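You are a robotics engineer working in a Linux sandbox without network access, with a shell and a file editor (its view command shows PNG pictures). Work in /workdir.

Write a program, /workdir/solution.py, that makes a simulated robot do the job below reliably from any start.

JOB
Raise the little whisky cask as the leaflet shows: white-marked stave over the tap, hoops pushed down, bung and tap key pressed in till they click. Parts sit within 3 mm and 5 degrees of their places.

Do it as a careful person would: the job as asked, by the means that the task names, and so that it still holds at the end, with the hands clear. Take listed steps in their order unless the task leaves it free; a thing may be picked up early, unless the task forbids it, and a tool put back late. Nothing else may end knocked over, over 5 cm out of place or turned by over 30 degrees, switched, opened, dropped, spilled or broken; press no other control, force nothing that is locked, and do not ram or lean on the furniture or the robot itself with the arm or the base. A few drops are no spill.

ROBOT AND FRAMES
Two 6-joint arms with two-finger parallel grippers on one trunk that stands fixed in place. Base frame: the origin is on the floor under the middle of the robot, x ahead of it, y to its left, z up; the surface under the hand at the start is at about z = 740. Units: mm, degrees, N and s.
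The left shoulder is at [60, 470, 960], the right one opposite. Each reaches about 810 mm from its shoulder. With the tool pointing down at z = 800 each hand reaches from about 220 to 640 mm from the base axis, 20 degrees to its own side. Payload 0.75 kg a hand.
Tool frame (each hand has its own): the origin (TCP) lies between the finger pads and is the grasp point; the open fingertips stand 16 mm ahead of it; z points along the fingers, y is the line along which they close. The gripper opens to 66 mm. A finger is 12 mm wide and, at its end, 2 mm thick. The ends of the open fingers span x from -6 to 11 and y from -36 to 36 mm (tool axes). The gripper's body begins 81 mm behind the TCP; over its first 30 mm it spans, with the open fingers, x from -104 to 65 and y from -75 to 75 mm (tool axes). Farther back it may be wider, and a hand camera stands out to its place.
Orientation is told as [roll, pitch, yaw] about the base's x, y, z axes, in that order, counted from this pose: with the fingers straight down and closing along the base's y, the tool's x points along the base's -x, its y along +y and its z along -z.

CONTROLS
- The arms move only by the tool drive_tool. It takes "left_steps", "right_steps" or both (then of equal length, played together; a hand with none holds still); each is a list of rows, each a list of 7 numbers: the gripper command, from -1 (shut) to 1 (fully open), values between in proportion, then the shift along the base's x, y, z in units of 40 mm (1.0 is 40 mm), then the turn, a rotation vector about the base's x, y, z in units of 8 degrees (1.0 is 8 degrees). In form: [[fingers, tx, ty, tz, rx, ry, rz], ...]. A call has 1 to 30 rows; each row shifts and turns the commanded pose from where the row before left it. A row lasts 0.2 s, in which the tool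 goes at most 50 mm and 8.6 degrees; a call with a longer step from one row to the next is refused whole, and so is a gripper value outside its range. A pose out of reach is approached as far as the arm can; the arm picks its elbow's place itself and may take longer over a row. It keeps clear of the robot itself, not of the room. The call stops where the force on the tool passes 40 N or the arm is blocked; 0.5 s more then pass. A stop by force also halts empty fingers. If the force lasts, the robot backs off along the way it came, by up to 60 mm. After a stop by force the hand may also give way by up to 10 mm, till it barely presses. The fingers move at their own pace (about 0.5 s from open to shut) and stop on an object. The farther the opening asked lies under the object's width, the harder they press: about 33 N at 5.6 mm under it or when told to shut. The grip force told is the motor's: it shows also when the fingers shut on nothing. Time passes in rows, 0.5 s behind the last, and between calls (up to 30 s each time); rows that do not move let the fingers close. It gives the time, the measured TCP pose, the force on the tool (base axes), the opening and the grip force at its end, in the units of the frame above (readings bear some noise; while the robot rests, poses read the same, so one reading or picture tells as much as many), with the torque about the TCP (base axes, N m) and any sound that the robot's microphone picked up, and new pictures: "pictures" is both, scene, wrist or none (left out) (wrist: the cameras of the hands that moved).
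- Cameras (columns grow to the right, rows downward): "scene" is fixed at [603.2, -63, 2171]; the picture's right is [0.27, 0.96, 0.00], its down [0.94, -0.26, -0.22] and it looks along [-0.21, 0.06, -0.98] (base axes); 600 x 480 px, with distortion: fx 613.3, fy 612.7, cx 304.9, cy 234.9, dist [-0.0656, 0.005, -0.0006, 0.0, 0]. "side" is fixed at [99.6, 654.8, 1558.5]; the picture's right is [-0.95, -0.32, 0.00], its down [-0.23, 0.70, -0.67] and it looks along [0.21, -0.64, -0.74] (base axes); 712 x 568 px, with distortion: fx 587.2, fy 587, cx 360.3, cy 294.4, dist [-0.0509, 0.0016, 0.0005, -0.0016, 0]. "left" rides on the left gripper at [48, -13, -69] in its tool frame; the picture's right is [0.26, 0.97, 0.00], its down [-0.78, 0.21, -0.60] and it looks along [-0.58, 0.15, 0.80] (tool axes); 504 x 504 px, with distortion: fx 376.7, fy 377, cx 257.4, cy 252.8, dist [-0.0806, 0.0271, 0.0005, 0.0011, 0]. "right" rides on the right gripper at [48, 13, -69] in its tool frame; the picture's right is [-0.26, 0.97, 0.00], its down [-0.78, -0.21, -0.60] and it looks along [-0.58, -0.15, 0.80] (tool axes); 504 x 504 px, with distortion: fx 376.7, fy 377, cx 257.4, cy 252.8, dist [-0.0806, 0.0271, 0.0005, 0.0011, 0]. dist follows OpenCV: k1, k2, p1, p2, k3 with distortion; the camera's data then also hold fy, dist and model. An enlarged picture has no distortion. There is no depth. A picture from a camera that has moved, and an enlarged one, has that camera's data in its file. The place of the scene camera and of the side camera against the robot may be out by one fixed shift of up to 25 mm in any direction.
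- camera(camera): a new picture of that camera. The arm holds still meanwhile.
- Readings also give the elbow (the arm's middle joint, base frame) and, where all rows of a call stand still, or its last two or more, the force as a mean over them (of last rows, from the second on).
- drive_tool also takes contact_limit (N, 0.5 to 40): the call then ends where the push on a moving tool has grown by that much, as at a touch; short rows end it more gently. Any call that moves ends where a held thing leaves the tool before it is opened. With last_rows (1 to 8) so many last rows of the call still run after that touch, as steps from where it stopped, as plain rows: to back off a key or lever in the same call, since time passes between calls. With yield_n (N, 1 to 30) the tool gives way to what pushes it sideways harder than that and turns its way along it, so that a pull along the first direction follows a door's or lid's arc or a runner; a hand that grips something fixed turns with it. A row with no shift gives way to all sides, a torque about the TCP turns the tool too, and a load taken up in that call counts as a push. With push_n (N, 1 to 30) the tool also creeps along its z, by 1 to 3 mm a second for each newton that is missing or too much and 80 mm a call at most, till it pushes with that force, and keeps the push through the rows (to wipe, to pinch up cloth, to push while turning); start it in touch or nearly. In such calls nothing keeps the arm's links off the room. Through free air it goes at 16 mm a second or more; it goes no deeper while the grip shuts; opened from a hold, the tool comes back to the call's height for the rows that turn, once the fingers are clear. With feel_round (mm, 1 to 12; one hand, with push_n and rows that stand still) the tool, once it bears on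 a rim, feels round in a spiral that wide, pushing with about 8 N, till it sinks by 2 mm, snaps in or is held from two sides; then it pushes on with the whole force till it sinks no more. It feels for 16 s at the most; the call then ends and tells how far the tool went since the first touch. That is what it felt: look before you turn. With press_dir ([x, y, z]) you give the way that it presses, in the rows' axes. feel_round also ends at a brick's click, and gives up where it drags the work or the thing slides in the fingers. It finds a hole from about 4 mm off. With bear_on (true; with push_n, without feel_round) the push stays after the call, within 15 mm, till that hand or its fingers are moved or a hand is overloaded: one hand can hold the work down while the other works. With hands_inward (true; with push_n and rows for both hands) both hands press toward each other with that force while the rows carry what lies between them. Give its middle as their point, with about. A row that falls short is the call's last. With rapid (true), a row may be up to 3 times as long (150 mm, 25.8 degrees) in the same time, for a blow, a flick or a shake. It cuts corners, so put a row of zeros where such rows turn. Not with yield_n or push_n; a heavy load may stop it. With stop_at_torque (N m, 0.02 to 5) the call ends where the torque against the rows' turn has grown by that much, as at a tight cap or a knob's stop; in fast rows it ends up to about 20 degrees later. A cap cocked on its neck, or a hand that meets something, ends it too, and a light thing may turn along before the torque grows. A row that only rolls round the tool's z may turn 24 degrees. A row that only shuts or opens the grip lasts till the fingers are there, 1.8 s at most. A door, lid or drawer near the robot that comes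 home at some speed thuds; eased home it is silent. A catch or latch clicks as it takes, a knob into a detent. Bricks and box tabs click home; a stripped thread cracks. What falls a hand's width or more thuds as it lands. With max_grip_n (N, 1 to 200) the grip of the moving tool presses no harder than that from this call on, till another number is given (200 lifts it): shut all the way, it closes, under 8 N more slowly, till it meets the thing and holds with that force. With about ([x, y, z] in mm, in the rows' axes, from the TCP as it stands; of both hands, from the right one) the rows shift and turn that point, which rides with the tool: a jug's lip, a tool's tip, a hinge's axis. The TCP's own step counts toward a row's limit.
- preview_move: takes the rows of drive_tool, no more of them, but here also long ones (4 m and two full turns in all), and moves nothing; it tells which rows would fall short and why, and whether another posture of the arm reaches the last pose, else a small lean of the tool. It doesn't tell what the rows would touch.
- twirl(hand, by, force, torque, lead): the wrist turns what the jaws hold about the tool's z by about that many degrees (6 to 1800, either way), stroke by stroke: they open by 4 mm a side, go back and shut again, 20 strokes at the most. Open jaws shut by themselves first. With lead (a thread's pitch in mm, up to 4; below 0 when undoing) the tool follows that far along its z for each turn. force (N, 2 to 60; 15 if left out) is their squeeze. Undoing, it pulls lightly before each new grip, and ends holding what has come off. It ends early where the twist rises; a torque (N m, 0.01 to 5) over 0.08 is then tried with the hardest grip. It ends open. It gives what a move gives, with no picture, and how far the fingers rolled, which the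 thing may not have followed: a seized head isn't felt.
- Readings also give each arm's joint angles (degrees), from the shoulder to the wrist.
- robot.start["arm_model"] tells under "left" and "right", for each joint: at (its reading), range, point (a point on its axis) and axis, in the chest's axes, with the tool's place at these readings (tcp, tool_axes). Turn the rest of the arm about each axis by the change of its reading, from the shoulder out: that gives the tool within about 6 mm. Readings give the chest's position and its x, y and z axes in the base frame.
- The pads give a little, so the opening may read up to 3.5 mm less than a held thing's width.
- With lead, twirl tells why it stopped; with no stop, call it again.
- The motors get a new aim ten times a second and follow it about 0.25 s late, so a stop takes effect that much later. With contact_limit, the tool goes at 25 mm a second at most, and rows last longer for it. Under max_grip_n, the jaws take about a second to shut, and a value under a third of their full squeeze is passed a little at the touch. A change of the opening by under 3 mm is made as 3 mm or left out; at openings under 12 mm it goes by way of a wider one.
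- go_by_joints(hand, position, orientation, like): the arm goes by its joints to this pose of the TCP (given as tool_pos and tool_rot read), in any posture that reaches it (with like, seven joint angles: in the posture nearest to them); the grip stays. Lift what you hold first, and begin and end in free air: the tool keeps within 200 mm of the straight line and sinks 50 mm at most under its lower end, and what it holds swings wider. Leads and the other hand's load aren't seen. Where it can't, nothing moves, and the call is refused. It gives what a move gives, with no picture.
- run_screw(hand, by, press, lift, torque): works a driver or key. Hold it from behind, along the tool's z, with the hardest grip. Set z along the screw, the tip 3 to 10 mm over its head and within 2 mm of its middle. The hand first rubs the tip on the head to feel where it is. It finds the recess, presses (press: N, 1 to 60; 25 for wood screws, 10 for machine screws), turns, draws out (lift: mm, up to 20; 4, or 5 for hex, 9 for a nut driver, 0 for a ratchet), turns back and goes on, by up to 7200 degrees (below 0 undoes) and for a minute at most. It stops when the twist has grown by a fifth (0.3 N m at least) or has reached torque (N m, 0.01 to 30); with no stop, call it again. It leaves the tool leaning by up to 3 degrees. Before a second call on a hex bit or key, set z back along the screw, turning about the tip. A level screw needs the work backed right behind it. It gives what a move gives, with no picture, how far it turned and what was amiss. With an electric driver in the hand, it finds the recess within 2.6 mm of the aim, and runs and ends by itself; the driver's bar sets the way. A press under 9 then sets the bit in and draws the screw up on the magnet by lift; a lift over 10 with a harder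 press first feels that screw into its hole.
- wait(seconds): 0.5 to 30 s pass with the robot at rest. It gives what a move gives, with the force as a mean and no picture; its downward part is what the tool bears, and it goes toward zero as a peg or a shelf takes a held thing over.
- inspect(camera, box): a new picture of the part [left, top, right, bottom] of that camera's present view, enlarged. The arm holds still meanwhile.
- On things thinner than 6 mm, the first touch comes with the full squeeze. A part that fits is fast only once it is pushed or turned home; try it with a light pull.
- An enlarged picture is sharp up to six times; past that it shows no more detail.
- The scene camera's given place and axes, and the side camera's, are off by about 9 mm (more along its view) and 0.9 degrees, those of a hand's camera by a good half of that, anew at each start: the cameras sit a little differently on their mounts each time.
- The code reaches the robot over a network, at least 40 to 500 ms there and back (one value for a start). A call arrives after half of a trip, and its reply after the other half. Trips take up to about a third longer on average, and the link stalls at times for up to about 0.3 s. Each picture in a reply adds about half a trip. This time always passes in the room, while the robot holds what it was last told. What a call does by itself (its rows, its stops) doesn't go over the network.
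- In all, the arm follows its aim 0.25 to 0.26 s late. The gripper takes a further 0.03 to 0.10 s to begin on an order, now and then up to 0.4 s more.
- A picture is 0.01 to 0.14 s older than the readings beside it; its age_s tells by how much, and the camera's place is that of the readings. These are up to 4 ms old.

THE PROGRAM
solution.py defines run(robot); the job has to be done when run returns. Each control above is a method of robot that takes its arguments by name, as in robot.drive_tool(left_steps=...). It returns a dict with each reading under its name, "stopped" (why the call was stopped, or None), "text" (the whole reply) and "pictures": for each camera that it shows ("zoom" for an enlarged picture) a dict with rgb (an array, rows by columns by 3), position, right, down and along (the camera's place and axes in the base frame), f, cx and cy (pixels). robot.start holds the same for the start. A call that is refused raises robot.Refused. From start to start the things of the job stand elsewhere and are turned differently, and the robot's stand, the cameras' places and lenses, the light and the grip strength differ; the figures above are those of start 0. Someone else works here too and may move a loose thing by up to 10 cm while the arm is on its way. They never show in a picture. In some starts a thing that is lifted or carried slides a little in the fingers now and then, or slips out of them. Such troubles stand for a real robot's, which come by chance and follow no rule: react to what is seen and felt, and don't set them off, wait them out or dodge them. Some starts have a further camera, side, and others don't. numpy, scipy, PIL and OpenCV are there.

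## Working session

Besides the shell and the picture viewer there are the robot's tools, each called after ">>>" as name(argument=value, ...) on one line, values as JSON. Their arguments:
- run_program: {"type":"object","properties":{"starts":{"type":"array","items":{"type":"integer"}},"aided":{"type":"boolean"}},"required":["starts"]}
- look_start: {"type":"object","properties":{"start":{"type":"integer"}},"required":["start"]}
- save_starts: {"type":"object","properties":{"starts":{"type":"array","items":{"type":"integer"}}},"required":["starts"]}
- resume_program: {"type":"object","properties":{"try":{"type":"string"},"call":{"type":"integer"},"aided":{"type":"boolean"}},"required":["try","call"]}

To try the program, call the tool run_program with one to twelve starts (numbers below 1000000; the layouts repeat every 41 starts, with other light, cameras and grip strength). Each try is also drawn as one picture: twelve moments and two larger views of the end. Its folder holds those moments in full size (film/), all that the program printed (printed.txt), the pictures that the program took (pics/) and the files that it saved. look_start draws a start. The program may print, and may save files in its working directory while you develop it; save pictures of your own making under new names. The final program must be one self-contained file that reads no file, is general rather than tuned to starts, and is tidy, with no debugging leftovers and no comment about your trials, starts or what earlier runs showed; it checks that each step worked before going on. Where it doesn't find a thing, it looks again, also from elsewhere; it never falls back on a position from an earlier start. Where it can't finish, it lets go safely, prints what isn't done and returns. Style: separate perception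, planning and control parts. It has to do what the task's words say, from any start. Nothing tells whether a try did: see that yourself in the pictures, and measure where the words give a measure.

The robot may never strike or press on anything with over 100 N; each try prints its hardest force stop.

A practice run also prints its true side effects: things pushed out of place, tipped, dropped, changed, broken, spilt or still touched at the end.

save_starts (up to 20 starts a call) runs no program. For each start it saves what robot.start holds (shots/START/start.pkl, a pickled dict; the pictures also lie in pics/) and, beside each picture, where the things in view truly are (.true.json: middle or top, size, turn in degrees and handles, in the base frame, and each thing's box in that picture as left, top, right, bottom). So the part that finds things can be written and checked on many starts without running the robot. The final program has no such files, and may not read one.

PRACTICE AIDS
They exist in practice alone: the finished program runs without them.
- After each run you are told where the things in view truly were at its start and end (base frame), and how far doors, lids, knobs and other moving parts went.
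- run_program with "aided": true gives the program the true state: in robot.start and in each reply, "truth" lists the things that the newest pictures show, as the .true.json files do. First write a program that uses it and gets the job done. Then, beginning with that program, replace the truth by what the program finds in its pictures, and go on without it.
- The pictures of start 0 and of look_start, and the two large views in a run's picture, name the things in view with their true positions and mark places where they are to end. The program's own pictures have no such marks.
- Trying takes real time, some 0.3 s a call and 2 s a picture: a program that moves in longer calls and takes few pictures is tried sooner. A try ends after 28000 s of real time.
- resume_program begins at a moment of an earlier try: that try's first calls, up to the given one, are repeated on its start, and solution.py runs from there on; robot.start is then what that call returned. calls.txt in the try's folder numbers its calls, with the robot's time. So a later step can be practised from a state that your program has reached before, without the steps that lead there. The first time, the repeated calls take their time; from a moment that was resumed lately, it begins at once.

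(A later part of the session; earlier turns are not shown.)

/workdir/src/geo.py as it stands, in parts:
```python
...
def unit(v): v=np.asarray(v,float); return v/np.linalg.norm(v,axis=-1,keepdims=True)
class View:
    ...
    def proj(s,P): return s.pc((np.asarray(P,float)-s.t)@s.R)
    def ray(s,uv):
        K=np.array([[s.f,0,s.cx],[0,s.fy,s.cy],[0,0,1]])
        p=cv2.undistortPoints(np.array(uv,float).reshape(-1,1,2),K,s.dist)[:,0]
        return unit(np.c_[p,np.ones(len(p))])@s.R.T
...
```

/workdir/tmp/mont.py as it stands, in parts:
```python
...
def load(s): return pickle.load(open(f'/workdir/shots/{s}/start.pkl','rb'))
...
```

```bash
cd /workdir
cat > src/kin1.py <<'E'
import numpy as np, time, pickle
from scipy.spatial.transform import Rotation as Ro
R0=np.diag([-1.,1,-1])
def Rof(rpy): return Ro.from_euler('xyz',rpy,degrees=True).as_matrix()@R0
def rpy_of(R): return Ro.from_matrix(R@R0).as_euler('xyz',degrees=True)
def rv(v): return Ro.from_rotvec(v,degrees=True).as_matrix()
def logR(R): return Ro.from_matrix(R).as_rotvec(degrees=True)
def Rz(a): c,s=np.cos(np.radians(a)),np.sin(np.radians(a)); return np.array([[c,-s,0],[s,c,0],[0,0,1.]])
def Ry(a): c,s=np.cos(np.radians(a)),np.sin(np.radians(a)); return np.array([[c,0,s],[0,1,0],[-s,0,c]])
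def Rx(a): c,s=np.cos(np.radians(a)),np.sin(np.radians(a)); return np.array([[1,0,0],[0,c,-s],[0,s,c]])
SH={'left':np.array([60,470,960.]),'right':np.array([60,-470,960.])}
SG={'left':np.array([-1,1,1,-1,1,-1]),'right':np.ones(6)}
LT=199.7
LO=np.array([-175,-104,2,-175,-105,-175]);HI=np.array([175,70,178,175,126,175])
def chain(h,q):
    R1=Rz(q[0]);R2=R1@Ry(q[1]);R3=R1@Ry(q[1]+q[2]);R4=R3@Rz(q[3]);R5=R4@Ry(q[4]);R=R5@Rz(q[5])
    s=SH[h];e=s+R2@[60,0,300];w=e+R3[:,2]*300;p=w+R[:,2]*LT
    return p,R,np.array([s,s,e,w,w,w]),np.array([R1[:,2],R1[:,1],R1[:,1],R3[:,2],R4[:,1],R[:,2]])
def fk(h,q): return chain(h,q)[:2]
def jac(h,q):
    p,R,O,A=chain(h,q); return np.vstack([np.cross(A,p-O).T,A.T])
def ik(h,p,R):
    w=p-R[:,2]*LT-SH[h]; a=np.degrees(np.arctan2(w[1],w[0])); r=np.hypot(w[0],w[1]); d=np.linalg.norm(w); U=np.hypot(60,300); b=np.degrees(np.arctan2(60,300))
    c=(d*d-U*U-9e4)/(2*U*300)
    if abs(c)>1: return None
    e=np.arccos(c); q2=np.degrees(np.arctan2(r,w[2])-np.arctan2(300*np.sin(e),U+300*np.cos(e)))-b; q3=np.degrees(e)+b
    M=(Rz(a)@Ry(q2+q3)).T@R
    return np.array([a,q2,q3,np.degrees(np.arctan2(M[1,2],M[0,2])),np.degrees(np.arccos(np.clip(M[2,2],-1,1))),np.degrees(np.arctan2(M[2,1],-M[2,0]))])
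def qof(h,r): return np.delete(np.array(r[h+'_joint angles']),2)*SG[h]
CAM={'left':(np.array([48,-13,-69.]),np.array([[0.26,0.97,0],[-0.78,0.21,-0.6],[-0.58,0.15,0.8]]).T),
     'right':(np.array([48,13,-69.]),np.array([[-0.26,0.97,0],[-0.78,-0.21,-0.6],[-0.58,-0.15,0.8]]).T)}
E
cat src/kin1.py > solution.py; cat >> solution.py <<'E'
def run(robot):
    r=robot.start; log=[]; rng=np.random.default_rng(1)
    m=[t['centre'] for t in r['truth'] if 'marked' in t['name']][0]; C=np.array([m[0]-11,m[1]-136,860.]); K=np.array([m[0]+32,m[1]+90,820.])
    cmd={h:ik(h,np.array(r[h+'_tool_pos']),Rof(r[h+'_tool_rot'])) for h in SH}
    def goq(h,q,g=1,pic=None):
        nonlocal r
        a=cmd[h]; n=int(max(2,np.ceil(np.linalg.norm(fk(h,q)[0]-fk(h,a)[0])/25),np.ceil(np.abs(q-a).sum()/8)))
        P=[fk(h,a+(q-a)*i/n) for i in range(n+1)]
        rows=[[g]+list((B[0]-A[0])/40)+list(logR(B[1]@A[1].T)/8) for A,B in zip(P,P[1:])]+[[g,0,0,0,0,0,0]]*2
        for i in range(0,len(rows),30):
            t=time.time(); k=dict(pictures='wrist') if pic and i+30>=len(rows) else {}
            r=robot.drive_tool(**{h+'_steps':rows[i:i+30]},**k)
            print(h,len(rows[i:i+30]),bool(k),round(time.time()-t,2),r['time_s'],r['stopped'],(qof(h,r)-q).round(1))
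        cmd[h]=q; log.append((h,q,{k:v for k,v in r.items() if k!='truth'}))
    park={h:ik(h,SH[h]*[1,1,0]+[250,0,1080],Rof([0,0,0])) for h in SH}
    goq('right',park['right'])
    for h in ('left','right'):
        n=0; cand=[]
        while len(cand)<16:
            T=C if (h=='right' or rng.random()<.55) else K
            R=rv(np.r_[rng.normal(0,22,2),0])@Rof([0,0,rng.uniform(-180,180)]); c,M=CAM[h]
            ax=R@M@np.array([rng.uniform(-.15,.15),rng.uniform(-.4,-.1),1.]); ax/=np.linalg.norm(ax)
            p=T-ax*rng.uniform(200,330)-R@c; q=ik(h,p,R)
            if q is None or (q<LO+8).any() or (q>HI-8).any() or q[2]<22 or q[4]<25 or abs(q[3])>80 or p[2]<985 or R[2,2]>-.7: continue
            cand.append(q)
        cand.sort(key=lambda q:q[5])
        for i,q in enumerate(cand):
            def low(a,b): return min(fk(h,a+(b-a)*u)[0][2] for u in np.linspace(0,1,20))
            if low(cmd[h],q)<975: continue
            g=[1,1,0,-.6,1,-1][i%6]
            goq(h,q,g,1)
            if i%4==1:
                d=np.array([2,-1,-2,3,3,4.]); goq(h,q+d,g); goq(h,q,g,1)
                d=np.array([-2,-1,-2,-3,-3,-4.]); goq(h,q+d,g); goq(h,q,g,1)
        goq(h,park[h])
    pickle.dump((m,log),open('log.pkl','wb'))
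E
```

```text
(no output)
```

>>> run_program(starts=[2,1,10,6], aided=true)

```text
start 2: the program ran to its end; ended at 195 s after 71 calls; force stops 0; side effects: none; picture: runs/007_start2/film.png
truly, at the start (base frame, mm): marked tap stave middle [411.0, 130.0, 815.0], turned 0.0 degrees; oak stave middle [475.0, 315.0, 815.0], turned 0.0 degrees; oak stave middle [475.0, 278.0, 815.0], turned 0.0 degrees; oak stave middle [475.0, 241.0, 815.0], turned 0.0 degrees; oak stave middle [475.0, 204.0, 815.0], turned 0.0 degrees; oak stave middle [475.0, 167.0, 815.0], turned 0.0 degrees; oak stave middle [475.0, 130.0, 815.0], turned 0.0 degrees; oak stave middle [411.0, 315.0, 815.0], turned 0.0 degrees; oak stave middle [411.0, 278.0, 815.0], turned 0.0 degrees; oak stave middle [411.0, 241.0, 815.0], turned 0.0 degrees; oak stave middle [411.0, 204.0, 815.0], turned 0.0 degrees; oak stave middle [411.0, 167.0, 815.0], turned 0.0 degrees; large hoop middle [359.0, -194.0, 747.0], turned 78.0 degrees; medium hoop middle [532.0, -196.0, 747.0], turned 21.0 degrees; small hoop middle [293.0, 317.0, 747.0], turned 0.0 degrees; cask lid middle [299.0, 151.0, 757.0], turned 95.0 degrees
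truly, at the end (base frame, mm): marked tap stave middle [411.0, 130.0, 815.0], turned 0.0 degrees; oak stave middle [475.0, 315.0, 815.0], turned 0.0 degrees; oak stave middle [475.0, 278.0, 815.0], turned 0.0 degrees; oak stave middle [475.0, 241.0, 815.0], turned 0.0 degrees; oak stave middle [475.0, 204.0, 815.0], turned 0.0 degrees; oak stave middle [475.0, 167.0, 815.0], turned 0.0 degrees; oak stave middle [475.0, 130.0, 815.0], turned 0.0 degrees; oak stave middle [411.0, 315.0, 815.0], turned 0.0 degrees; oak stave middle [411.0, 278.0, 815.0], turned 0.0 degrees; oak stave middle [411.0, 241.0, 815.0], turned 0.0 degrees; oak stave middle [411.0, 204.0, 815.0], turned 0.0 degrees; oak stave middle [411.0, 167.0, 815.0], turned 0.0 degrees; large hoop middle [359.0, -194.0, 747.0], turned 78.0 degrees; medium hoop middle [532.0, -196.0, 747.0], turned 21.0 degrees; small hoop middle [293.0, 317.0, 747.0], turned 0.0 degrees; cask lid middle [299.0, 151.0, 757.0], turned 95.0 degrees
 [-0.2  2.4 -2.1  0.5  3.1 -0.2]
left 4 True 1.71 84.5 None [-0.2  1.4 -2.   0.3  2.2 -0.3]
left 10 True 2.99 87.0 None [-0.   2.5 -2.5 -0.3  3.1  0.2]
left 11 True 2.62 89.8 None [-0.4  1.1 -1.4  0.7  2.3 -0.5]
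left 30 False 4.92 96.4 None [-2.6  5.5 -4.9 -1.8 -0.7 18.4]
left 6 False 1.64 98.2 None [ 0.4  0.2 -0.6 -0.8  0.3  0.7]
right 30 False 4.01 104.7 None [-5.5 -4.7  3.7 -3.1  6.1 17.8]
right 7 True 2.65 106.7 None [-0.1  1.1 -2.1 -0.5  3.2  1. ]
right 18 True 3.38 110.9 None [-0.1  1.1 -2.1  0.5  2.9 -0.6]
right 4 False 1.44 112.3 None [-0.3  2.2 -2.5  0.4  3.1 -1. ]
right 4 True 1.65 113.6 None [ 0.   1.2 -2.9  0.7  3.3 -0.6]
right 4 False 0.84 115.0 None [-0.3  2.1 -3.5  0.7  4.2 -0.8]
right 4 True 1.41 116.4 None [-0.1  1.4 -3.2  0.3  3.3 -1. ]
right 20 True 3.74 121.0 None [-0.4  1.9 -1.5  0.2  2.5 -0.3]
right 18 True 3.47 125.2 None [-0.6  0.1 -0.5  1.1  1.6 -0.8]
right 14 True 3.13 128.5 None [-0.4  1.1 -1.9  1.   2.  -0.2]
right 19 True 3.57 132.9 None [-0.3  1.3 -0.8  0.8  1.  -0.4]
right 4 False 1.03 134.3 None [-0.5  1.6 -0.3  0.5  0.6 -0.4]
right 4 True 1.91 135.7 None [-0.7  0.6 -1.4  1.2  1.4 -0.3]
right 4 False 1.42 137.0 None [-0.6  1.6 -0.6  1.2  1.2 -0.3]
right 4 True 1.63 138.4 None [-0.4  0.6 -1.3  0.6  1.  -0. ]
right 12 True 2.58 141.4 None [-0.5 -0.4  0.7  0.8  0.1 -0.2]
right 24 True 4.52 146.8 None [-0.5  0.8 -0.6  1.5  0.7 -1.5]
right 22 True 4.46 151.8 None [-0.  -1.   1.5  0.3 -0.7 -0.6]
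right 7 True 1.91 153.8 None [-0.2  0.9 -1.1  0.2  0.7 -0.4]
right 4 False 0.93 155.2 None [-0.1  1.2  0.5 -0.1 -0.2 -0. ]
right 4 True 2.14 156.5 None [-0.3  0.2 -0.7  0.8  0.7 -0. ]
right 4 False 0.91 157.9 None [-0.1  1.1 -0.2  0.5  0.3 -0.1]
right 4 True 1.53 159.2 None [-0.2  0.2  0.1  0.3 -0.3 -0.3]
right 17 True 3.3 163.2 None [-0.4  0.8  0.   0.6  0.  -0.6]
right 9 True 2.53 165.6 None [-0.  -0.7  0.9 -0.1  0.1 -0.2]
right 11 True 2.97 168.5 None [ 0.1 -0.8  1.5 -0.5 -0.8  0.1]
right 19 True 4.28 172.9 None [ 0.2  0.   0.1 -0.6  0.5 -0.3]
right 4 False 0.89 174.3 None [ 0.2  1.   0.3 -1.   0.5 -0.3]
right 4 True 1.65 175.6 None [ 0.3  0.   1.5 -0.8 -0.2  0.6]
right 4 False 1.55 177.0 None [ 0.3  0.8  1.9 -0.5  0.2  0.6]
right 4 True 1.71 178.4 None [ 0.6 -0.1  1.5 -1.1 -0.3  0.3]
right 12 True 2.54 181.4 None [ 0.6  0.8 -1.3 -1.3  1.3  0.3]
right 11 True 2.69 184.1 None [ 0.3  2.8 -2.2 -0.8  2.  -0.5]
right 30 False 4.54 190.7 None [ 22.1  23.  -26.1  -5.2  -1.6  58.7]
right 19 False 3.15 195.1 None [-0.7  0.6 -1.5  0.7  1.2 -0.5]

start 1: the program ran to its end; ended at 210 s after 72 calls; force stops 0; side effects: none; picture: runs/007_start1/film.png
truly, at the start (base frame, mm): marked tap stave middle [361.0, 180.0, 815.0], turned 0.0 degrees; oak stave middle [425.0, 365.0, 815.0], turned 0.0 degrees; oak stave middle [425.0, 328.0, 815.0], turned 0.0 degrees; oak stave middle [425.0, 291.0, 815.0], turned 0.0 degrees; oak stave middle [425.0, 254.0, 815.0], turned 0.0 degrees; oak stave middle [425.0, 217.0, 815.0], turned 0.0 degrees; oak stave middle [425.0, 180.0, 815.0], turned 0.0 degrees; oak stave middle [361.0, 365.0, 815.0], turned 0.0 degrees; oak stave middle [361.0, 328.0, 815.0], turned 0.0 degrees; oak stave middle [361.0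, 291.0, 815.0], turned 0.0 degrees; oak stave middle [361.0, 254.0, 815.0], turned 0.0 degrees; oak stave middle [361.0, 217.0, 815.0], turned 0.0 degrees; large hoop middle [255.0, -120.0, 747.0], turned 90.0 degrees; medium hoop middle [488.0, -135.0, 747.0], turned -76.0 degrees; small hoop middle [250.0, 362.0, 747.0], turned 82.0 degrees; cask lid middle [232.0, 185.0, 757.0], turned 89.0 degrees
truly, at the end (base frame, mm): marked tap stave middle [361.0, 180.0, 815.0], turned 0.0 degrees; oak stave middle [425.0, 365.0, 815.0], turned 0.0 degrees; oak stave middle [425.0, 328.0, 815.0], turned 0.0 degrees; oak stave middle [425.0, 291.0, 815.0], turned 0.0 degrees; oak stave middle [425.0, 254.0, 815.0], turned 0.0 degrees; oak stave middle [425.0, 217.0, 815.0], turned 0.0 degrees; oak stave middle [425.0, 180.0, 815.0], turned 0.0 degrees; oak stave middle [361.0, 365.0, 815.0], turned 0.0 degrees; oak stave middle [361.0, 328.0, 815.0], turned 0.0 degrees; oak stave middle [361.0, 291.0, 815.0], turned 0.0 degrees; oak stave middle [361.0, 254.0, 815.0], turned 0.0 degrees; oak stave middle [361.0, 217.0, 815.0], turned 0.0 degrees; large hoop middle [255.0, -120.0, 747.0], turned 90.0 degrees; medium hoop middle [488.0, -135.0, 747.0], turned -76.0 degrees; small hoop middle [250.0, 362.0, 747.0], turned 82.0 degrees; cask lid middle [232.0, 185.0, 757.0], turned 89.0 degrees
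-1.4  0.1  3.1  0.1]
left 4 True 1.54 93.2 None [-0.5  0.9 -1.9 -0.2  2.6 -0. ]
left 10 True 2.68 95.8 None [-0.5  0.7 -1.1  0.5  2.3 -0.4]
left 4 True 1.66 97.3 None [-0.1  0.5 -0.9  0.5  2.7 -0.6]
left 30 False 4.51 104.0 None [-0.4  1.5 -1.4 -1.2 -0.1  5.5]
left 3 False 1.42 105.2 None [ 0.5  0.6 -1.  -1.   0.6  0.7]
right 30 False 3.87 111.8 None [-19.4 -12.5  13.3   2.5  10.7  51.3]
right 16 True 3.84 115.6 None [ 0.1  0.8 -1.7 -0.7  3.   0.3]
right 12 True 2.69 118.7 None [ 0.3  2.2 -2.5 -1.1  3.2  0.7]
right 4 False 1.23 120.2 None [ 0.2  2.4 -1.8 -1.4  2.9  0.5]
right 4 True 1.46 121.6 None [ 0.2  1.4 -2.5 -0.8  3.4  1.3]
right 4 False 1.06 123.0 None [ 0.5  2.3 -2.3 -1.4  3.8  1.5]
right 4 True 1.94 124.5 None [ 0.2  1.4 -2.2 -1.4  2.8  0.8]
right 21 True 5.04 129.3 None [  0.2   7.3 -14.5   0.1   8.6   3.6]
right 17 True 3.69 133.4 None [-0.2  2.6 -3.1 -0.1  3.6  0.3]
right 20 True 3.9 138.1 None [-0.2  1.7 -3.4  0.5  3.6 -1.1]
right 24 True 4.63 143.5 None [-0.4  2.1 -2.4  0.2  3.1 -0.1]
right 4 False 1.05 145.0 None [-0.6  1.9 -0.9  0.2  2.3 -0.2]
right 4 True 1.64 146.4 None [-0.6  0.9 -1.9  0.8  3.  -0.1]
right 4 False 1.44 147.9 None [-0.3  1.9 -1.4  0.6  3.3  0. ]
right 4 True 1.6 149.3 None [-0.4  0.9 -1.8  0.   2.8  0.1]
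right 23 True 4.26 154.6 None [ -0.3   5.4 -10.4   2.    5.7   3.5]
right 26 True 5.15 160.4 None [-0.6  2.6 -3.2  1.8  2.9 -2. ]
right 10 True 2.46 163.1 None [-0.5  2.3 -2.2  1.1  2.1 -1. ]
right 23 True 4.13 168.4 None [-0.4  0.6 -1.1  0.9  1.1  0.5]
right 4 False 1.17 169.9 None [-0.5  1.7 -0.7  0.8  0.7  0.8]
right 4 True 1.53 171.3 None [-0.5  0.8 -1.6  1.5  1.6  1.1]
right 4 False 1.09 172.8 None [-0.5  1.5 -2.1  1.4  1.7  1.1]
right 4 True 2.63 174.3 None [-0.4  0.9 -1.9  1.1  1.   0.7]
right 18 True 3.59 178.6 None [-0.4  1.5 -0.9  1.   0.9 -0.2]
right 13 True 2.9 181.9 None [-0.4  0.2 -0.2  1.   0.2 -0.1]
right 23 True 4.43 187.2 None [-0.6  1.  -0.9  1.6  0.6 -1.6]
right 15 True 3.73 190.8 None [-0.1 -0.4  0.6  0.4 -0.2 -0.9]
right 4 False 1.22 192.3 None [-0.2  0.6  0.4 -0.  -0.4 -0.8]
right 4 True 2.23 193.7 None [-0.2 -0.2 -0.4  0.7  0.  -0.5]
right 4 False 0.99 195.2 None [-0.2  0.8  0.1  0.5 -0.2 -0.4]
right 4 True 1.62 196.6 None [-0.1 -0.2 -0.2  0.5 -0.2 -0.7]
right 8 True 2.33 198.9 None [ 0.2 -0.2  0.3 -0.3  0.1  0.1]
right 10 True 2.66 201.6 None [ 0.1  0.  -0.  -0.8  0.   0.3]
right 30 False 4.54 208.2 None [ 6.1  7.3 -8.3  2.8 -0.1  8.9]
right 6 False 1.61 210.2 None [-0.6  0.8 -1.5  1.2  1.1 -0.3]

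start 10: the program ran to its end; ended at 230 s after 71 calls; force stops 0; side effects: none; picture: runs/007_start10/film.png
truly, at the start (base frame, mm): marked tap stave middle [511.0, 231.0, 815.0], turned 0.0 degrees; oak stave middle [575.0, 416.0, 815.0], turned 0.0 degrees; oak stave middle [575.0, 379.0, 815.0], turned 0.0 degrees; oak stave middle [575.0, 342.0, 815.0], turned 0.0 degrees; oak stave middle [575.0, 305.0, 815.0], turned 0.0 degrees; oak stave middle [575.0, 268.0, 815.0], turned 0.0 degrees; oak stave middle [575.0, 231.0, 815.0], turned 0.0 degrees; oak stave middle [511.0, 416.0, 815.0], turned 0.0 degrees; oak stave middle [511.0, 379.0, 815.0], turned 0.0 degrees; oak stave middle [511.0, 342.0, 815.0], turned 0.0 degrees; oak stave middle [511.0, 305.0, 815.0], turned 0.0 degrees; oak stave middle [511.0, 268.0, 815.0], turned 0.0 degrees; large hoop middle [396.0, -98.0, 747.0], turned 76.0 degrees; medium hoop middle [624.0, -90.0, 747.0], turned 136.0 degrees; small hoop middle [418.0, 406.0, 747.0], turned 88.0 degrees; cask lid middle [385.0, 241.0, 757.0], turned 95.0 degrees
truly, at the end (base frame, mm): marked tap stave middle [511.0, 231.0, 815.0], turned 0.0 degrees; oak stave middle [575.0, 416.0, 815.0], turned 0.0 degrees; oak stave middle [575.0, 379.0, 815.0], turned 0.0 degrees; oak stave middle [575.0, 342.0, 815.0], turned 0.0 degrees; oak stave middle [575.0, 305.0, 815.0], turned 0.0 degrees; oak stave middle [575.0, 268.0, 815.0], turned 0.0 degrees; oak stave middle [575.0, 231.0, 815.0], turned 0.0 degrees; oak stave middle [511.0, 416.0, 815.0], turned 0.0 degrees; oak stave middle [511.0, 379.0, 815.0], turned 0.0 degrees; oak stave middle [511.0, 342.0, 815.0], turned 0.0 degrees; oak stave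 middle [511.0, 305.0, 815.0], turned 0.0 degrees; oak stave middle [511.0, 268.0, 815.0], turned 0.0 degrees; large hoop middle [396.0, -98.0, 747.0], turned 76.0 degrees; medium hoop middle [624.0, -90.0, 747.0], turned 136.0 degrees; small hoop middle [418.0, 406.0, 747.0], turned 88.0 degrees; cask lid middle [385.0, 241.0, 757.0], turned 95.0 degrees
7  0.2  3.2 -0.1]
left 4 True 2.77 96.6 None [-0.5  1.9 -3.8  0.3  3.2 -0.7]
left 14 True 2.86 100.4 None [-0.   2.3 -1.6  0.   2.4 -0.2]
left 14 True 3.64 104.2 None [-0.2  1.2 -1.7  0.7  2.3 -0.3]
left 30 False 4.28 111.2 None [ -2.2  13.2 -13.4  -2.5   0.6  34.6]
left 10 False 2.55 114.0 None [ 0.2  0.6 -0.8 -0.5  0.5  0.6]
right 30 False 3.89 120.9 None [-21.8 -23.3  26.    6.9  11.9  60.4]
right 21 True 4.89 125.9 None [  0.1   5.3 -10.2  -0.4   7.   -1.1]
right 13 True 3.0 129.5 None [ 0.4  3.4 -4.4 -0.9  4.9  0.3]
right 4 False 1.55 131.3 None [ 0.2  3.5 -3.9 -0.6  4.6  0.3]
right 4 True 1.67 133.0 None [ 0.1  2.6 -3.8 -0.7  4.3  0.6]
right 4 False 1.48 134.8 None [ 0.2  3.5 -4.6 -0.6  5.   0.4]
right 4 True 1.73 136.5 None [ 0.3  2.5 -4.9 -0.9  4.7  0.3]
right 13 True 4.03 140.1 None [ 0.1  3.3 -7.  -1.3  5.7  1.5]
right 13 True 2.62 143.7 None [ 0.1  3.1 -4.  -0.9  4.3  0.6]
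right 14 True 3.14 147.5 None [-0.3  2.  -2.5  0.4  3.8 -0.7]
right 25 True 4.44 153.6 None [-0.3  1.8 -4.   1.4  3.4 -2.2]
right 4 False 1.66 155.4 None [-0.1  3.5 -7.1  0.9  5.1 -2.7]
right 4 True 1.91 157.0 None [-0.3  2.7 -5.8  1.3  4.3 -2. ]
right 4 False 1.1 158.8 None [-0.2  3.9 -7.9  1.5  5.6 -3.3]
right 4 True 1.74 160.4 None [-0.1  3.2 -6.5  1.   4.3 -2.8]
right 11 True 2.94 163.7 None [-0.6  4.4 -6.   1.4  4.2 -2.6]
right 22 True 4.28 169.1 None [-0.5  1.2 -1.4  3.3  1.8 -3.6]
right 24 True 4.57 174.9 None [-0.3  2.5 -4.9  1.1  3.7 -0.9]
right 20 True 4.18 179.9 None [-0.7  1.5 -1.6  2.6  1.9 -2.6]
right 4 False 1.12 181.7 None [-0.6  1.5 -0.8  2.1  1.4 -2.5]
right 4 True 1.89 183.4 None [-0.6  0.5 -1.3  2.7  1.7 -2.4]
right 4 False 1.06 185.1 None [-0.5  1.5 -1.1  2.9  2.1 -2.6]
right 4 True 2.32 186.8 None [-0.7  0.5 -1.3  2.3  1.2 -2.7]
right 14 True 3.06 190.6 None [-0.6 -0.  -0.5  1.6  0.7 -1.7]
right 19 True 3.59 195.4 None [-0.3  0.8 -0.   1.4  0.7 -1.6]
right 25 True 4.6 201.4 None [-0.2 -0.7  1.2  0.2 -0.7 -0.4]
right 7 True 2.61 203.8 None [-0.   0.2  0.2 -0.1  0.  -0.2]
right 4 False 1.4 205.6 None [ 0.1  1.2  1.1 -0.4 -0.4  0.1]
right 4 True 1.91 207.3 None [-0.   0.2  0.7  0.2 -0.7 -0. ]
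right 4 False 1.69 209.1 None [0.1 1.2 0.6 0.3 0.2 0.2]
right 4 True 1.82 210.7 None [ 0.1  0.2  0.5 -0.4 -0.9  0.2]
right 13 True 2.88 214.3 None [ 0.1  0.8  0.3 -0.9 -0.3  0.6]
right 19 True 3.4 219.1 None [ 0.  -0.3  0.7 -0.3 -0.1  0.1]
right 30 False 4.87 226.1 None [ 21.8  17.8 -16.7  -8.3 -10.1  35.2]
right 16 False 2.17 230.2 None [-0.6  0.7 -1.7  0.8  1.3 -0.2]

start 6: the program ran to its end; ended at 206 s after 71 calls; force stops 0; side effects: none; picture: runs/007_start6/film.png
truly, at the start (base frame, mm): marked tap stave middle [411.0, 180.0, 815.0], turned 0.0 degrees; oak stave middle [475.0, 365.0, 815.0], turned 0.0 degrees; oak stave middle [475.0, 328.0, 815.0], turned 0.0 degrees; oak stave middle [475.0, 291.0, 815.0], turned 0.0 degrees; oak stave middle [475.0, 254.0, 815.0], turned 0.0 degrees; oak stave middle [475.0, 217.0, 815.0], turned 0.0 degrees; oak stave middle [475.0, 180.0, 815.0], turned 0.0 degrees; oak stave middle [411.0, 365.0, 815.0], turned 0.0 degrees; oak stave middle [411.0, 328.0, 815.0], turned 0.0 degrees; oak stave middle [411.0, 291.0, 815.0], turned 0.0 degrees; oak stave middle [411.0, 254.0, 815.0], turned 0.0 degrees; oak stave middle [411.0, 217.0, 815.0], turned 0.0 degrees; large hoop middle [301.0, -158.0, 747.0], turned 86.0 degrees; medium hoop middle [567.0, -88.0, 747.0], turned 87.0 degrees; small hoop middle [289.0, 326.0, 747.0], turned 96.0 degrees; cask lid middle [556.0, 92.0, 757.0], turned 85.0 degrees
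truly, at the end (base frame, mm): marked tap stave middle [411.0, 180.0, 815.0], turned 0.0 degrees; oak stave middle [475.0, 365.0, 815.0], turned 0.0 degrees; oak stave middle [475.0, 328.0, 815.0], turned 0.0 degrees; oak stave middle [475.0, 291.0, 815.0], turned 0.0 degrees; oak stave middle [475.0, 254.0, 815.0], turned 0.0 degrees; oak stave middle [475.0, 217.0, 815.0], turned 0.0 degrees; oak stave middle [475.0, 180.0, 815.0], turned 0.0 degrees; oak stave middle [411.0, 365.0, 815.0], turned 0.0 degrees; oak stave middle [411.0, 328.0, 815.0], turned 0.0 degrees; oak stave middle [411.0, 291.0, 815.0], turned 0.0 degrees; oak stave middle [411.0, 254.0, 815.0], turned 0.0 degrees; oak stave middle [411.0, 217.0, 815.0], turned 0.0 degrees; large hoop middle [301.0, -158.0, 747.0], turned 86.0 degrees; medium hoop middle [567.0, -88.0, 747.0], turned 87.0 degrees; small hoop middle [289.0, 326.0, 747.0], turned 96.0 degrees; cask lid middle [556.0, 92.0, 757.0], turned 85.0 degrees
1.6 -0.4  3.   0.5]
left 4 True 1.82 89.9 None [-0.1  0.7 -1.9 -0.2  2.5  0.2]
left 10 True 2.69 92.7 None [-0.1  0.9 -1.3  0.3  2.3 -0.1]
left 4 True 1.72 94.3 None [-0.1  0.8 -1.3  0.4  2.6 -0.6]
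left 30 False 4.22 101.1 None [-1.3  4.3 -3.7 -1.4 -0.6 14.5]
left 5 False 1.54 102.7 None [ 0.4  0.2 -0.7 -0.7  0.4  0.7]
right 30 False 4.93 109.5 None [-18.8 -15.7  18.6   1.9   9.   55.5]
right 17 True 3.8 113.6 None [ 0.4  1.9 -3.5 -1.   4.1  0.6]
right 12 True 3.01 116.8 None [ 0.3  2.6 -2.9 -1.4  3.5  1. ]
right 4 False 1.57 118.3 None [-0.1  3.1 -2.5 -1.3  3.3  0.7]
right 4 True 1.51 119.8 None [ 0.1  2.1 -2.9 -0.8  3.5  1. ]
right 4 False 1.21 121.4 None [ 0.3  2.9 -2.6 -1.3  4.1  1.4]
right 4 True 1.71 122.9 None [ 0.2  2.  -3.  -1.3  3.4  0.9]
right 5 True 1.76 124.7 None [ 0.1  2.8 -3.1 -1.2  3.6  0.7]
right 12 True 3.57 127.8 None [-0.2  1.4 -2.4 -0.2  3.4  0.3]
right 21 True 4.05 133.0 None [ -0.3   6.2 -12.6   0.1   7.9  -2. ]
right 26 True 6.01 139.0 None [-0.4  2.7 -2.9  0.1  3.2 -0.3]
right 4 False 0.99 140.5 None [-0.6  2.8 -2.3  0.3  2.6  0. ]
right 4 True 2.11 142.0 None [-0.6  1.8 -3.3  0.5  3.2  0.1]
right 4 False 1.28 143.6 None [-0.2  2.7 -3.   0.4  3.9  0.4]
right 4 True 1.67 145.0 None [-0.1  1.8 -2.8  0.   2.5  0.2]
right 19 True 3.69 149.6 None [-0.3  1.1 -2.3  1.5  2.7 -1.4]
right 10 True 2.7 152.4 None [-0.6  1.3 -1.9  1.2  1.9 -1. ]
right 11 True 2.67 155.4 None [-0.7  1.9 -2.   1.8  1.7 -1.9]
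right 19 True 4.04 159.9 None [-0.5  0.5 -0.7  0.7  0.7 -0.7]
right 4 False 1.33 161.5 None [-0.5  1.6 -0.4  0.8  0.8 -0.4]
right 4 True 1.84 162.9 None [-0.4  0.6 -0.5  1.   0.6 -0. ]
right 4 False 0.87 164.5 None [-0.5  1.4 -0.9  1.1  1.5 -0.1]
right 4 True 1.79 166.0 None [-0.6  0.5 -1.   0.6  0.4 -0.6]
right 18 True 4.03 170.4 None [-0.7  1.1 -0.9  1.8  0.6 -2.1]
right 16 True 3.97 174.3 None [ 0.  -0.4  0.6  0.2 -0.2 -0.7]
right 9 True 2.14 176.9 None [-0.  -0.9  1.7 -0.2 -0.7 -0.2]
right 10 True 2.93 179.7 None [ 0.1  1.3 -0.  -0.7 -0.1  0.4]
right 4 False 1.48 181.3 None [ 0.1  1.1  1.2 -0.8 -0.5  0.3]
right 4 True 1.52 182.8 None [-0.   0.1 -0.  -0.4 -0.   0.6]
right 4 False 1.05 184.4 None [-0.1  1.   0.9 -0.1 -0.   0.3]
right 4 True 1.64 185.9 None [-0.1 -0.  -0.4 -0.7 -0.   0.4]
right 13 True 3.25 189.3 None [-0.3 -0.6  1.2 -0.2 -0.7 -0.2]
right 20 True 4.31 194.1 None [ 0.3  2.3 -3.4 -1.1  2.9 -0.4]
right 30 False 4.41 200.8 None [ 25.8  25.9 -30.5  -4.8  -3.   63.7]
right 21 False 3.38 205.7 None [-1.1  0.9 -1.8  1.   1.1 -1. ]
```

```bash
cd /workdir; ls -d runs/*; ls -l --time-style=full-iso runs/*/log.pkl; head -24 runs/007*/printed.txt
```

```text
runs/003_start1
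runs/004_start2
runs/005_start2
runs/006_start2
runs/007_start1
runs/007_start10
runs/007_start2
runs/007_start6
-rw-r--r-- 1 agent agent 24475556 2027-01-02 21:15:30.878231670 +0000 runs/006_start2/log.pkl
-rw-r--r-- 1 agent agent 36737761 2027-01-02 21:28:35.982260365 +0000 runs/007_start1/log.pkl
-rw-r--r-- 1 agent agent 36737782 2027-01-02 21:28:39.474260493 +0000 runs/007_start10/log.pkl
-rw-r--r-- 1 agent agent 36737912 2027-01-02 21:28:17.110259676 +0000 runs/007_start2/log.pkl
-rw-r--r-- 1 agent agent 36737850 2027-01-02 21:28:32.474260237 +0000 runs/007_start6/log.pkl
==> runs/007_start1/printed.txt <==
right 30 False 4.83 6.6 None [ 1.   2.3 -3.4  0.9  1.8  1.1]
right 3 False 1.74 7.8 None [-1.   0.7 -1.5  0.9  1.5 -0.9]
left 19 True 3.41 12.2 None [-0.5 -0.   0.3  0.8  0.5 -0.2]
left 16 True 3.7 16.1 None [-0.3 -0.  -0.2  1.1  0.2 -0.8]
left 4 False 0.97 17.6 None [-0.4  1.1 -0.4  0.5  0.5 -0.7]
left 4 True 2.43 19.0 None [-0.2 -0.  -0.6  0.8  0.6 -0.3]
left 4 False 1.35 20.5 None [-0.1  1.   0.1  1.1  0.6 -0.6]
left 4 True 1.74 21.9 None [-0.3 -0.  -0.5  0.6  0.1 -0.5]
left 12 True 2.8 25.1 None [ 0.2  0.9 -0.1 -0.1  0.  -0.4]
left 10 True 2.78 27.7 None [ 0.1 -0.2 -0.2 -0.4 -0.1  0. ]
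left 13 True 3.12 31.1 None [ 0.4  0.1 -0.3 -0.9  0.1  0.7]
left 12 True 3.29 34.2 None [ 0.3  0.8 -0.4 -0.7  0.6  0.7]
left 4 False 0.83 35.6 None [ 0.3  0.9 -0.1 -1.1  0.4  0.4]
left 4 True 1.72 37.0 None [ 0.5 -0.1 -0.7 -0.8  0.8  1. ]
left 4 False 1.41 38.5 None [ 0.6  0.9 -0.2 -0.8  1.1  1.1]
left 4 True 1.45 39.9 None [ 0.2 -0.1 -0.8 -0.9  0.4  0.7]
left 24 True 4.12 45.4 None [ 0.6  0.8 -1.8 -2.   2.   2.1]
left 14 True 3.7 49.1 None [ 0.5  0.3 -0.8 -1.   1.6  1.2]
left 17 True 3.91 53.2 None [ 0.4  0.4 -1.1 -2.3  2.2  2.1]
left 12 True 3.52 56.2 None [-0.1  1.4 -2.  -1.3  2.   1.2]
left 4 False 0.91 57.7 None [ 0.1  1.8 -1.4 -1.7  1.8  1.4]
left 4 True 2.08 59.1 None [ 0.6  0.9 -2.1 -1.4  2.3  1.6]
left 4 False 1.78 60.6 None [ 0.6  1.3 -1.2 -1.6  2.4  2.1]
left 4 True 1.9 62.0 None [ 0.   0.6 -2.1 -1.5  1.9  1.4]

==> runs/007_start10/printed.txt <==
right 30 False 3.8 6.7 None [-0.9  0.5 -1.1  1.   1.4 -0.7]
right 2 False 1.26 7.9 None [-0.9  0.5 -1.1  1.   1.4 -0.8]
left 22 True 4.37 13.2 None [-0.5  0.6 -0.8  0.8  1.8 -0.2]
left 13 True 3.71 16.8 None [-0.5  0.6  0.1  1.   0.6 -0.7]
left 4 False 1.2 18.7 None [-0.5  1.6 -0.4  0.7  0.4 -0.3]
left 4 True 2.5 20.3 None [-0.4  0.5 -0.3  0.9  0.3 -0. ]
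left 4 False 1.16 22.1 None [-0.2  1.3  0.4  0.7  0.3  0.1]
left 4 True 1.76 23.7 None [-0.4  0.3 -0.1  0.4  0.3 -0.4]
left 25 True 4.81 29.8 None [-0.3  0.5 -0.8  0.9  0.5 -0.5]
left 17 True 4.28 34.2 None [-0.1  1.2  0.2  0.2 -0.3 -0.5]
left 11 True 2.67 37.4 None [ 0.4 -0.4  0.4 -0.8 -0.2  0.2]
left 12 True 3.54 40.8 None [ 0.3  1.3 -0.5 -1.1  0.4  0.4]
left 4 False 1.03 42.6 None [ 0.1  1.3  0.1 -1.3  0.3  0.4]
left 4 True 2.23 44.2 None [ 0.3  0.3 -0.4 -0.7  0.5  1.2]
left 4 False 1.29 46.0 None [ 0.4  1.2 -0.2 -0.9  0.4  1. ]
left 4 True 2.05 47.6 None [-0.   0.3 -0.5 -1.1 -0.1  0.3]
left 11 True 3.04 50.9 None [ 0.2 -0.   0.2 -0.6  0.   0.4]
left 29 True 5.16 57.7 None [ 0.   1.3 -1.4 -1.4  2.3  1.1]
left 13 True 3.44 61.3 None [ 0.6  0.5 -0.7 -0.8  1.7  0.5]
left 18 True 4.07 65.9 None [ 0.1  1.5 -1.1 -1.4  2.2  1.3]
left 4 False 1.44 67.7 None [ 0.   1.6 -0.8 -1.8  2.1  1.6]
left 4 True 1.63 69.3 None [ 0.5  0.6 -1.1 -1.5  2.1  1.8]
left 4 False 1.28 71.2 None [ 0.2  1.6 -0.9 -1.5  2.9  1.8]
left 4 True 2.24 72.8 None [ 0.1  0.6 -1.5 -1.8  2.3  1.8]

==> runs/007_start2/printed.txt <==
right 30 False 6.39 6.6 None [-1.   0.8 -1.6  0.8  1.6 -0.7]
right 2 False 0.99 7.5 None [-1.   0.7 -1.5  0.8  1.6 -0.7]
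left 23 True 4.29 12.7 None [-0.1  0.7 -0.9  0.6  1.8  0.2]
left 17 True 3.78 16.6 None [-0.5  0.2  0.3  0.9  0.3 -0.5]
left 4 False 0.93 18.0 None [-0.6  1.2  0.5  0.7 -0.1 -0.4]
left 4 True 2.35 19.4 None [-0.4  0.2 -0.1  1.   0.4 -0.4]
left 4 False 1.08 20.8 None [-0.4  1.2  0.6  1.1  0.4 -0.3]
left 4 True 1.57 22.1 None [-0.3  0.2  0.3  0.6 -0.4 -0.5]
left 18 True 3.78 26.3 None [-0.3  0.   0.3  0.9 -0.  -0.5]
left 15 True 3.72 29.9 None [ 0.1  1.1  0.4  0.3 -0.3 -0.5]
left 10 True 2.57 32.5 None [ 0.4 -0.2  0.5 -0.7 -0.4  0.1]
left 13 True 3.33 35.7 None [ 0.2 -0.3  0.6 -1.2 -0.3  0.2]
left 4 False 0.94 37.1 None [ 0.2  0.8  0.4 -1.1 -0.3  0.6]
left 4 True 1.72 38.4 None [ 0.3  0.2 -0.6 -0.5  0.2  0.6]
left 4 False 1.74 39.8 None [ 0.2  1.2  0.3 -0.5  0.1  0.6]
left 4 True 1.72 41.1 None [ 0.5  0.2 -0.9 -1.1  0.1  0.9]
left 11 True 2.55 43.9 None [ 0.3  0.9 -0.  -0.7  0.3  0.4]
left 25 True 4.42 49.5 None [ 0.6  0.6 -1.1 -2.   1.3  2.4]
left 15 True 3.82 53.1 None [ 0.   0.4 -0.5 -0.9  1.3  0.6]
left 14 True 2.92 56.5 None [ 0.8  1.4 -2.  -2.   2.4  1.9]
left 4 False 1.66 57.9 None [ 0.4  1.5 -1.4 -2.   2.   2. ]
left 4 True 1.79 59.2 None [ 0.6  0.5 -1.5 -1.5  1.9  1.8]
left 4 False 0.92 60.9 None [ 0.7  1.4 -0.7 -1.5  1.9  1.9]
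left 4 True 1.83 62.2 None [ 0.5  0.7 -1.6 -1.7  1.4  1.5]

==> runs/007_start6/printed.txt <==
right 30 False 4.42 6.6 None [-0.9  0.9 -1.9  0.9  1.7 -0.7]
right 1 False 1.22 7.5 None [-0.9  0.9 -1.9  0.9  1.7 -0.7]
left 24 True 4.41 13.0 None [-0.5  0.8 -1.5  0.7  2.1 -0.1]
left 15 True 3.99 16.8 None [-0.5  0.4 -0.2  0.8  0.6 -0.6]
left 4 False 1.1 18.3 None [-0.5  1.4  0.2  0.6  0.4 -0.4]
left 4 True 2.51 19.8 None [-0.2  0.4 -0.4  0.8  0.7  0. ]
left 4 False 1.33 21.4 None [-0.3  1.3  0.6  1.   0.9 -0.5]
left 4 True 1.86 22.8 None [-0.4  0.2 -0.3  0.7  0.2 -0.5]
left 18 True 3.65 27.3 None [-0.1  0.2  0.1  1.1  0.1 -0.4]
left 13 True 3.26 30.7 None [ 0.1  1.2 -0.   0.2 -0.1 -0.4]
left 10 True 2.44 33.4 None [ 0.4 -0.  -0.2 -0.7  0.1  0.2]
left 12 True 3.68 36.6 None [ 0.3  0.  -0.4 -0.7  0.2  0.3]
left 4 False 1.44 38.2 None [ 0.4  1.  -0.2 -0.9  0.1  0.6]
left 4 True 1.83 39.6 None [ 0.5  0.   0.2 -0.6 -0.3  0.8]
left 4 False 1.14 41.2 None [ 0.4  1.1  0.5 -0.6  0.   0.8]
left 4 True 1.77 42.7 None [ 0.4  0.  -0.4 -0.9  0.2  0.7]
left 11 True 2.73 45.7 None [ 0.2  1.3 -0.5 -0.7  0.1  0.2]
left 25 True 4.92 51.4 None [ 0.6  1.  -1.5 -2.1  1.7  2. ]
left 14 True 3.82 55.0 None [ 0.5  0.2 -0.4 -0.9  1.4  0.6]
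left 17 True 3.52 59.2 None [ 0.3  0.4 -1.7 -2.2  2.3  2.2]
left 4 False 1.65 60.8 None [ 0.2  1.4 -1.3 -2.3  1.9  2.4]
left 4 True 1.79 62.3 None [ 0.1  0.4 -1.4 -1.7  2.1  2.1]
left 4 False 1.06 63.9 None [ 0.4  1.3 -0.8 -2.1  2.   2.6]
left 4 True 1.69 65.3 None [ 0.3  0.3 -1.6 -2.1  1.7  2.2]
```

```bash
cd /workdir
cat > tmp/f1.py <<'E'
import pickle,sys,cv2,numpy as np
m,log=pickle.load(open('runs/007_start10/log.pkl','rb'))
out=[]
for h in ('left','right'):
  for lo,hi in ((60,70),(25,40),(8,20),(-1,3)):
    ims=[r['pictures'][h]['rgb'] for hh,q,r in log if hh==h and r['pictures'] and lo<r[h+'_gripper_width']<hi]
    print(h,len(ims),[r[h+'_gripper_width'] for hh,q,r in log if hh==h and r['pictures'] and lo<r[h+'_gripper_width']<hi][:5])
    a=np.mean(ims,0); a=(255*(a/a.max())**0.5).astype(np.uint8)[...,::-1]; out.append(a)
cv2.imwrite('tmp/a.png',np.vstack([np.hstack(out[:4])]))
E
python3 tmp/f1.py
```

```text
left 12 [66.0, 66.0, 66.0, 66.0, 66.0]
left 3 [33.0, 33.0, 32.6]
left 5 [12.9, 12.9, 12.9, 12.9, 12.8]
left 4 [0.0, 0.0, 0.0, 0.0]
right 12 [66.0, 66.0, 66.0, 66.0, 66.0]
right 3 [33.0, 33.0, 33.0]
right 5 [12.9, 12.9, 12.9, 12.9, 12.9]
right 4 [0.0, 0.0, 0.0, 0.0]
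```

View /workdir/tmp/a.png

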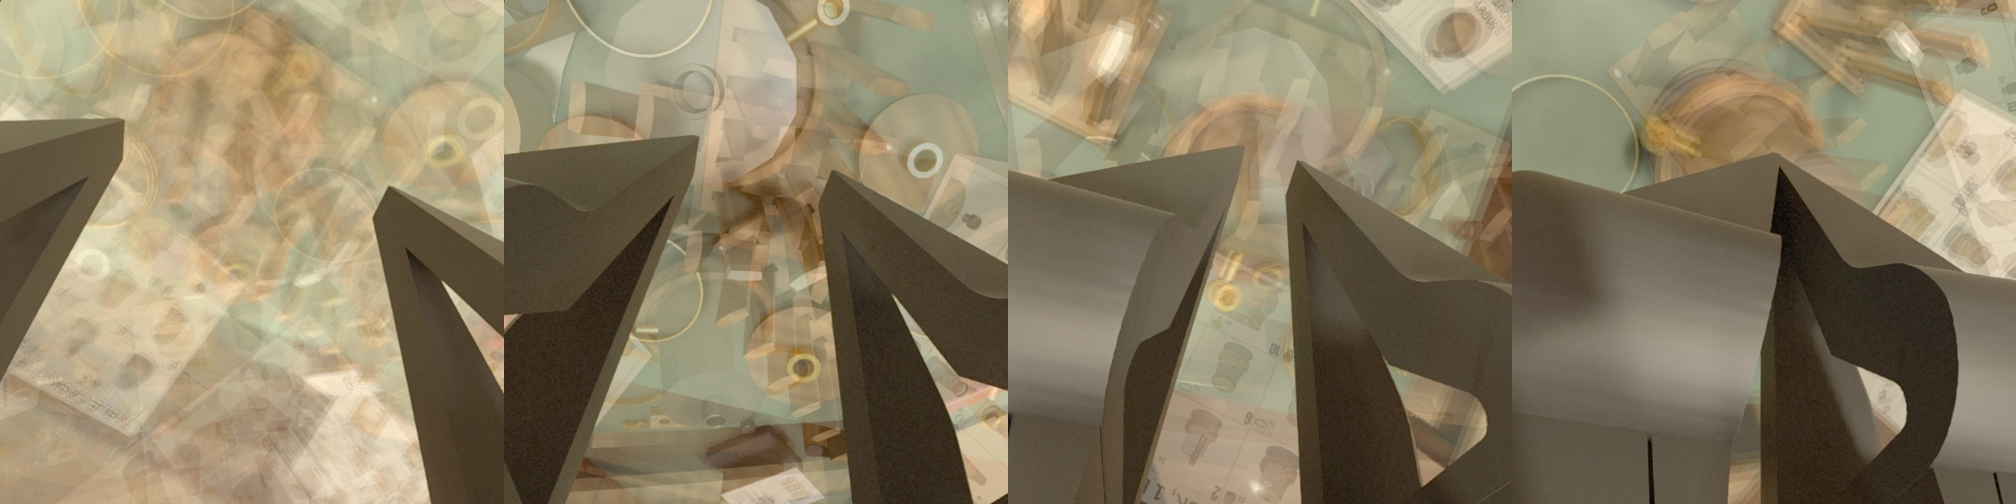

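```bash
cd /workdir && export OMP_NUM_THREADS=1; cat > tmp/f2.py <<'E'
import sys; sys.path.insert(0,'/workdir/src')
from geo import *
import kin1 as K, pickle
from scipy.optimize import least_squares
np.set_printoptions(precision=2,suppress=True,linewidth=200)
def tview(r,h,rgb=None):
    p=dict(r['pictures'][h]); 
    if rgb is not None: p['rgb']=rgb
    v=View(p); Rt=K.Rof(r[h+'_tool_rot']); v.R=Rt.T@v.R; v.t=Rt.T@(v.t-r[h+'_tool_pos']); return v
m,log=pickle.load(open('runs/007_start10/log.pkl','rb'))
NOM={}
for h in K.SH:
    vs=[tview(r,h) for hh,q,r in log if hh==h and r['pictures']]
    NOM[h]=(Ro.from_matrix([v.R for v in vs]).mean().as_matrix(),np.mean([v.t for v in vs],0)); print(h,NOM[h][0].T.round(4).tolist(),NOM[h][1],np.std([v.t for v in vs],0))
    print('fk',np.mean([K.fk(h,K.qof(h,r))[1].T@(K.fk(h,K.qof(h,r))[0]-r[h+'_tool_pos']) for hh,q,r in log],0),np.std([K.fk(h,K.qof(h,r))[0]-r[h+'_tool_pos'] for hh,q,r in log],0))
v=[tview(r,'left') for hh,q,r in log if hh=='left' and r['pictures']][0]; v.R,v.t=NOM['left']
def tri(obs):
    f=lambda P: np.concatenate([v.proj(np.array(P)+[0,s*w/2,0])-u for s,w,u in obs]); return least_squares(f,[0,0,0]).x
print(tri([(-1,66,(124,121)),(-1,33,(194,137)),(-1,12.9,(236,148))]),tri([(1,66,(389,187)),(1,33,(328,171)),(1,12.9,(289,161))]))
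print(tri([(-1,66,(123,160)),(-1,33,(187,175))]),tri([(1,66,(374,218)),(1,33,(318,203)),(1,12.9,(279,196))]))
def line(obs):
    A=[];b=[]
    for s,w,u1,u2 in obs:
        d=v.ray([u1,u2]); n=unit(np.cross(d[0],d[1])); A.append(n); b.append(n@(v.t-[0,s*w/2,0]))
    A=np.array(A);b=np.array(b)
    return [np.r_[np.linalg.lstsq(A[:,:2],b-A[:,2]*z,rcond=None)[0],z] for z in (16,-30)]
print('outerL',line([(-1,66,(0,121),(123,119)),(-1,33,(0,179),(190,136)),(-1,12.9,(55,177),(234,146))]))
print('outerR',line([(1,66,(392,187),(503,254)),(1,33,(331,171),(500,288)),(1,12.9,(292,161),(470,280))]))
print('innerL',line([(-1,66,(123,160),(0,373)),(-1,33,(187,175),(47,503)),(-1,12.9,(226,186),(127,503))]))
print('innerR',line([(1,66,(374,218),(419,503)),(1,33,(318,203),(342,503)),(1,12.9,(279,196),(294,503))]))
pickle.dump(NOM,open('tmp/nom.pkl','wb'))
E
python3 tmp/f2.py
```

```text
left [[0.2559, 0.9667, -0.0], [-0.7756, 0.2054, -0.5969], [-0.577, 0.1528, 0.8023]] [ 48.03 -12.58 -69.9 ] [0.13 0.15 0.15]
fk [-0.1  -0.16  0.04] [0.16 0.23 0.21]
right [[-0.2559, 0.9667, -0.0003], [-0.7757, -0.2055, -0.5967], [-0.5769, -0.1524, 0.8025]] [ 47.74  12.51 -67.98] [0.16 0.16 0.2 ]
fk [-0.16 -0.06  0.08] [0.2  0.2  0.31]
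[14.64 -2.62 16.63] [15.09 -2.46 15.59]
[ 3.24 -3.02 19.61] [ 5.38 -1.79 16.23]
outerL [array([14.96, -3.68, 16.  ]), array([ 27.14, -13.52, -30.  ])]
outerR [array([15.41, -2.49, 16.  ]), array([ 20.63,  21.78, -30.  ])]
innerL [array([ 3.21, -2.97, 16.  ]), array([-11.86,  -7.62, -30.  ])]
innerR [array([ 5.42, -1.82, 16.  ]), array([-18.34,   5.18, -30.  ])]
```

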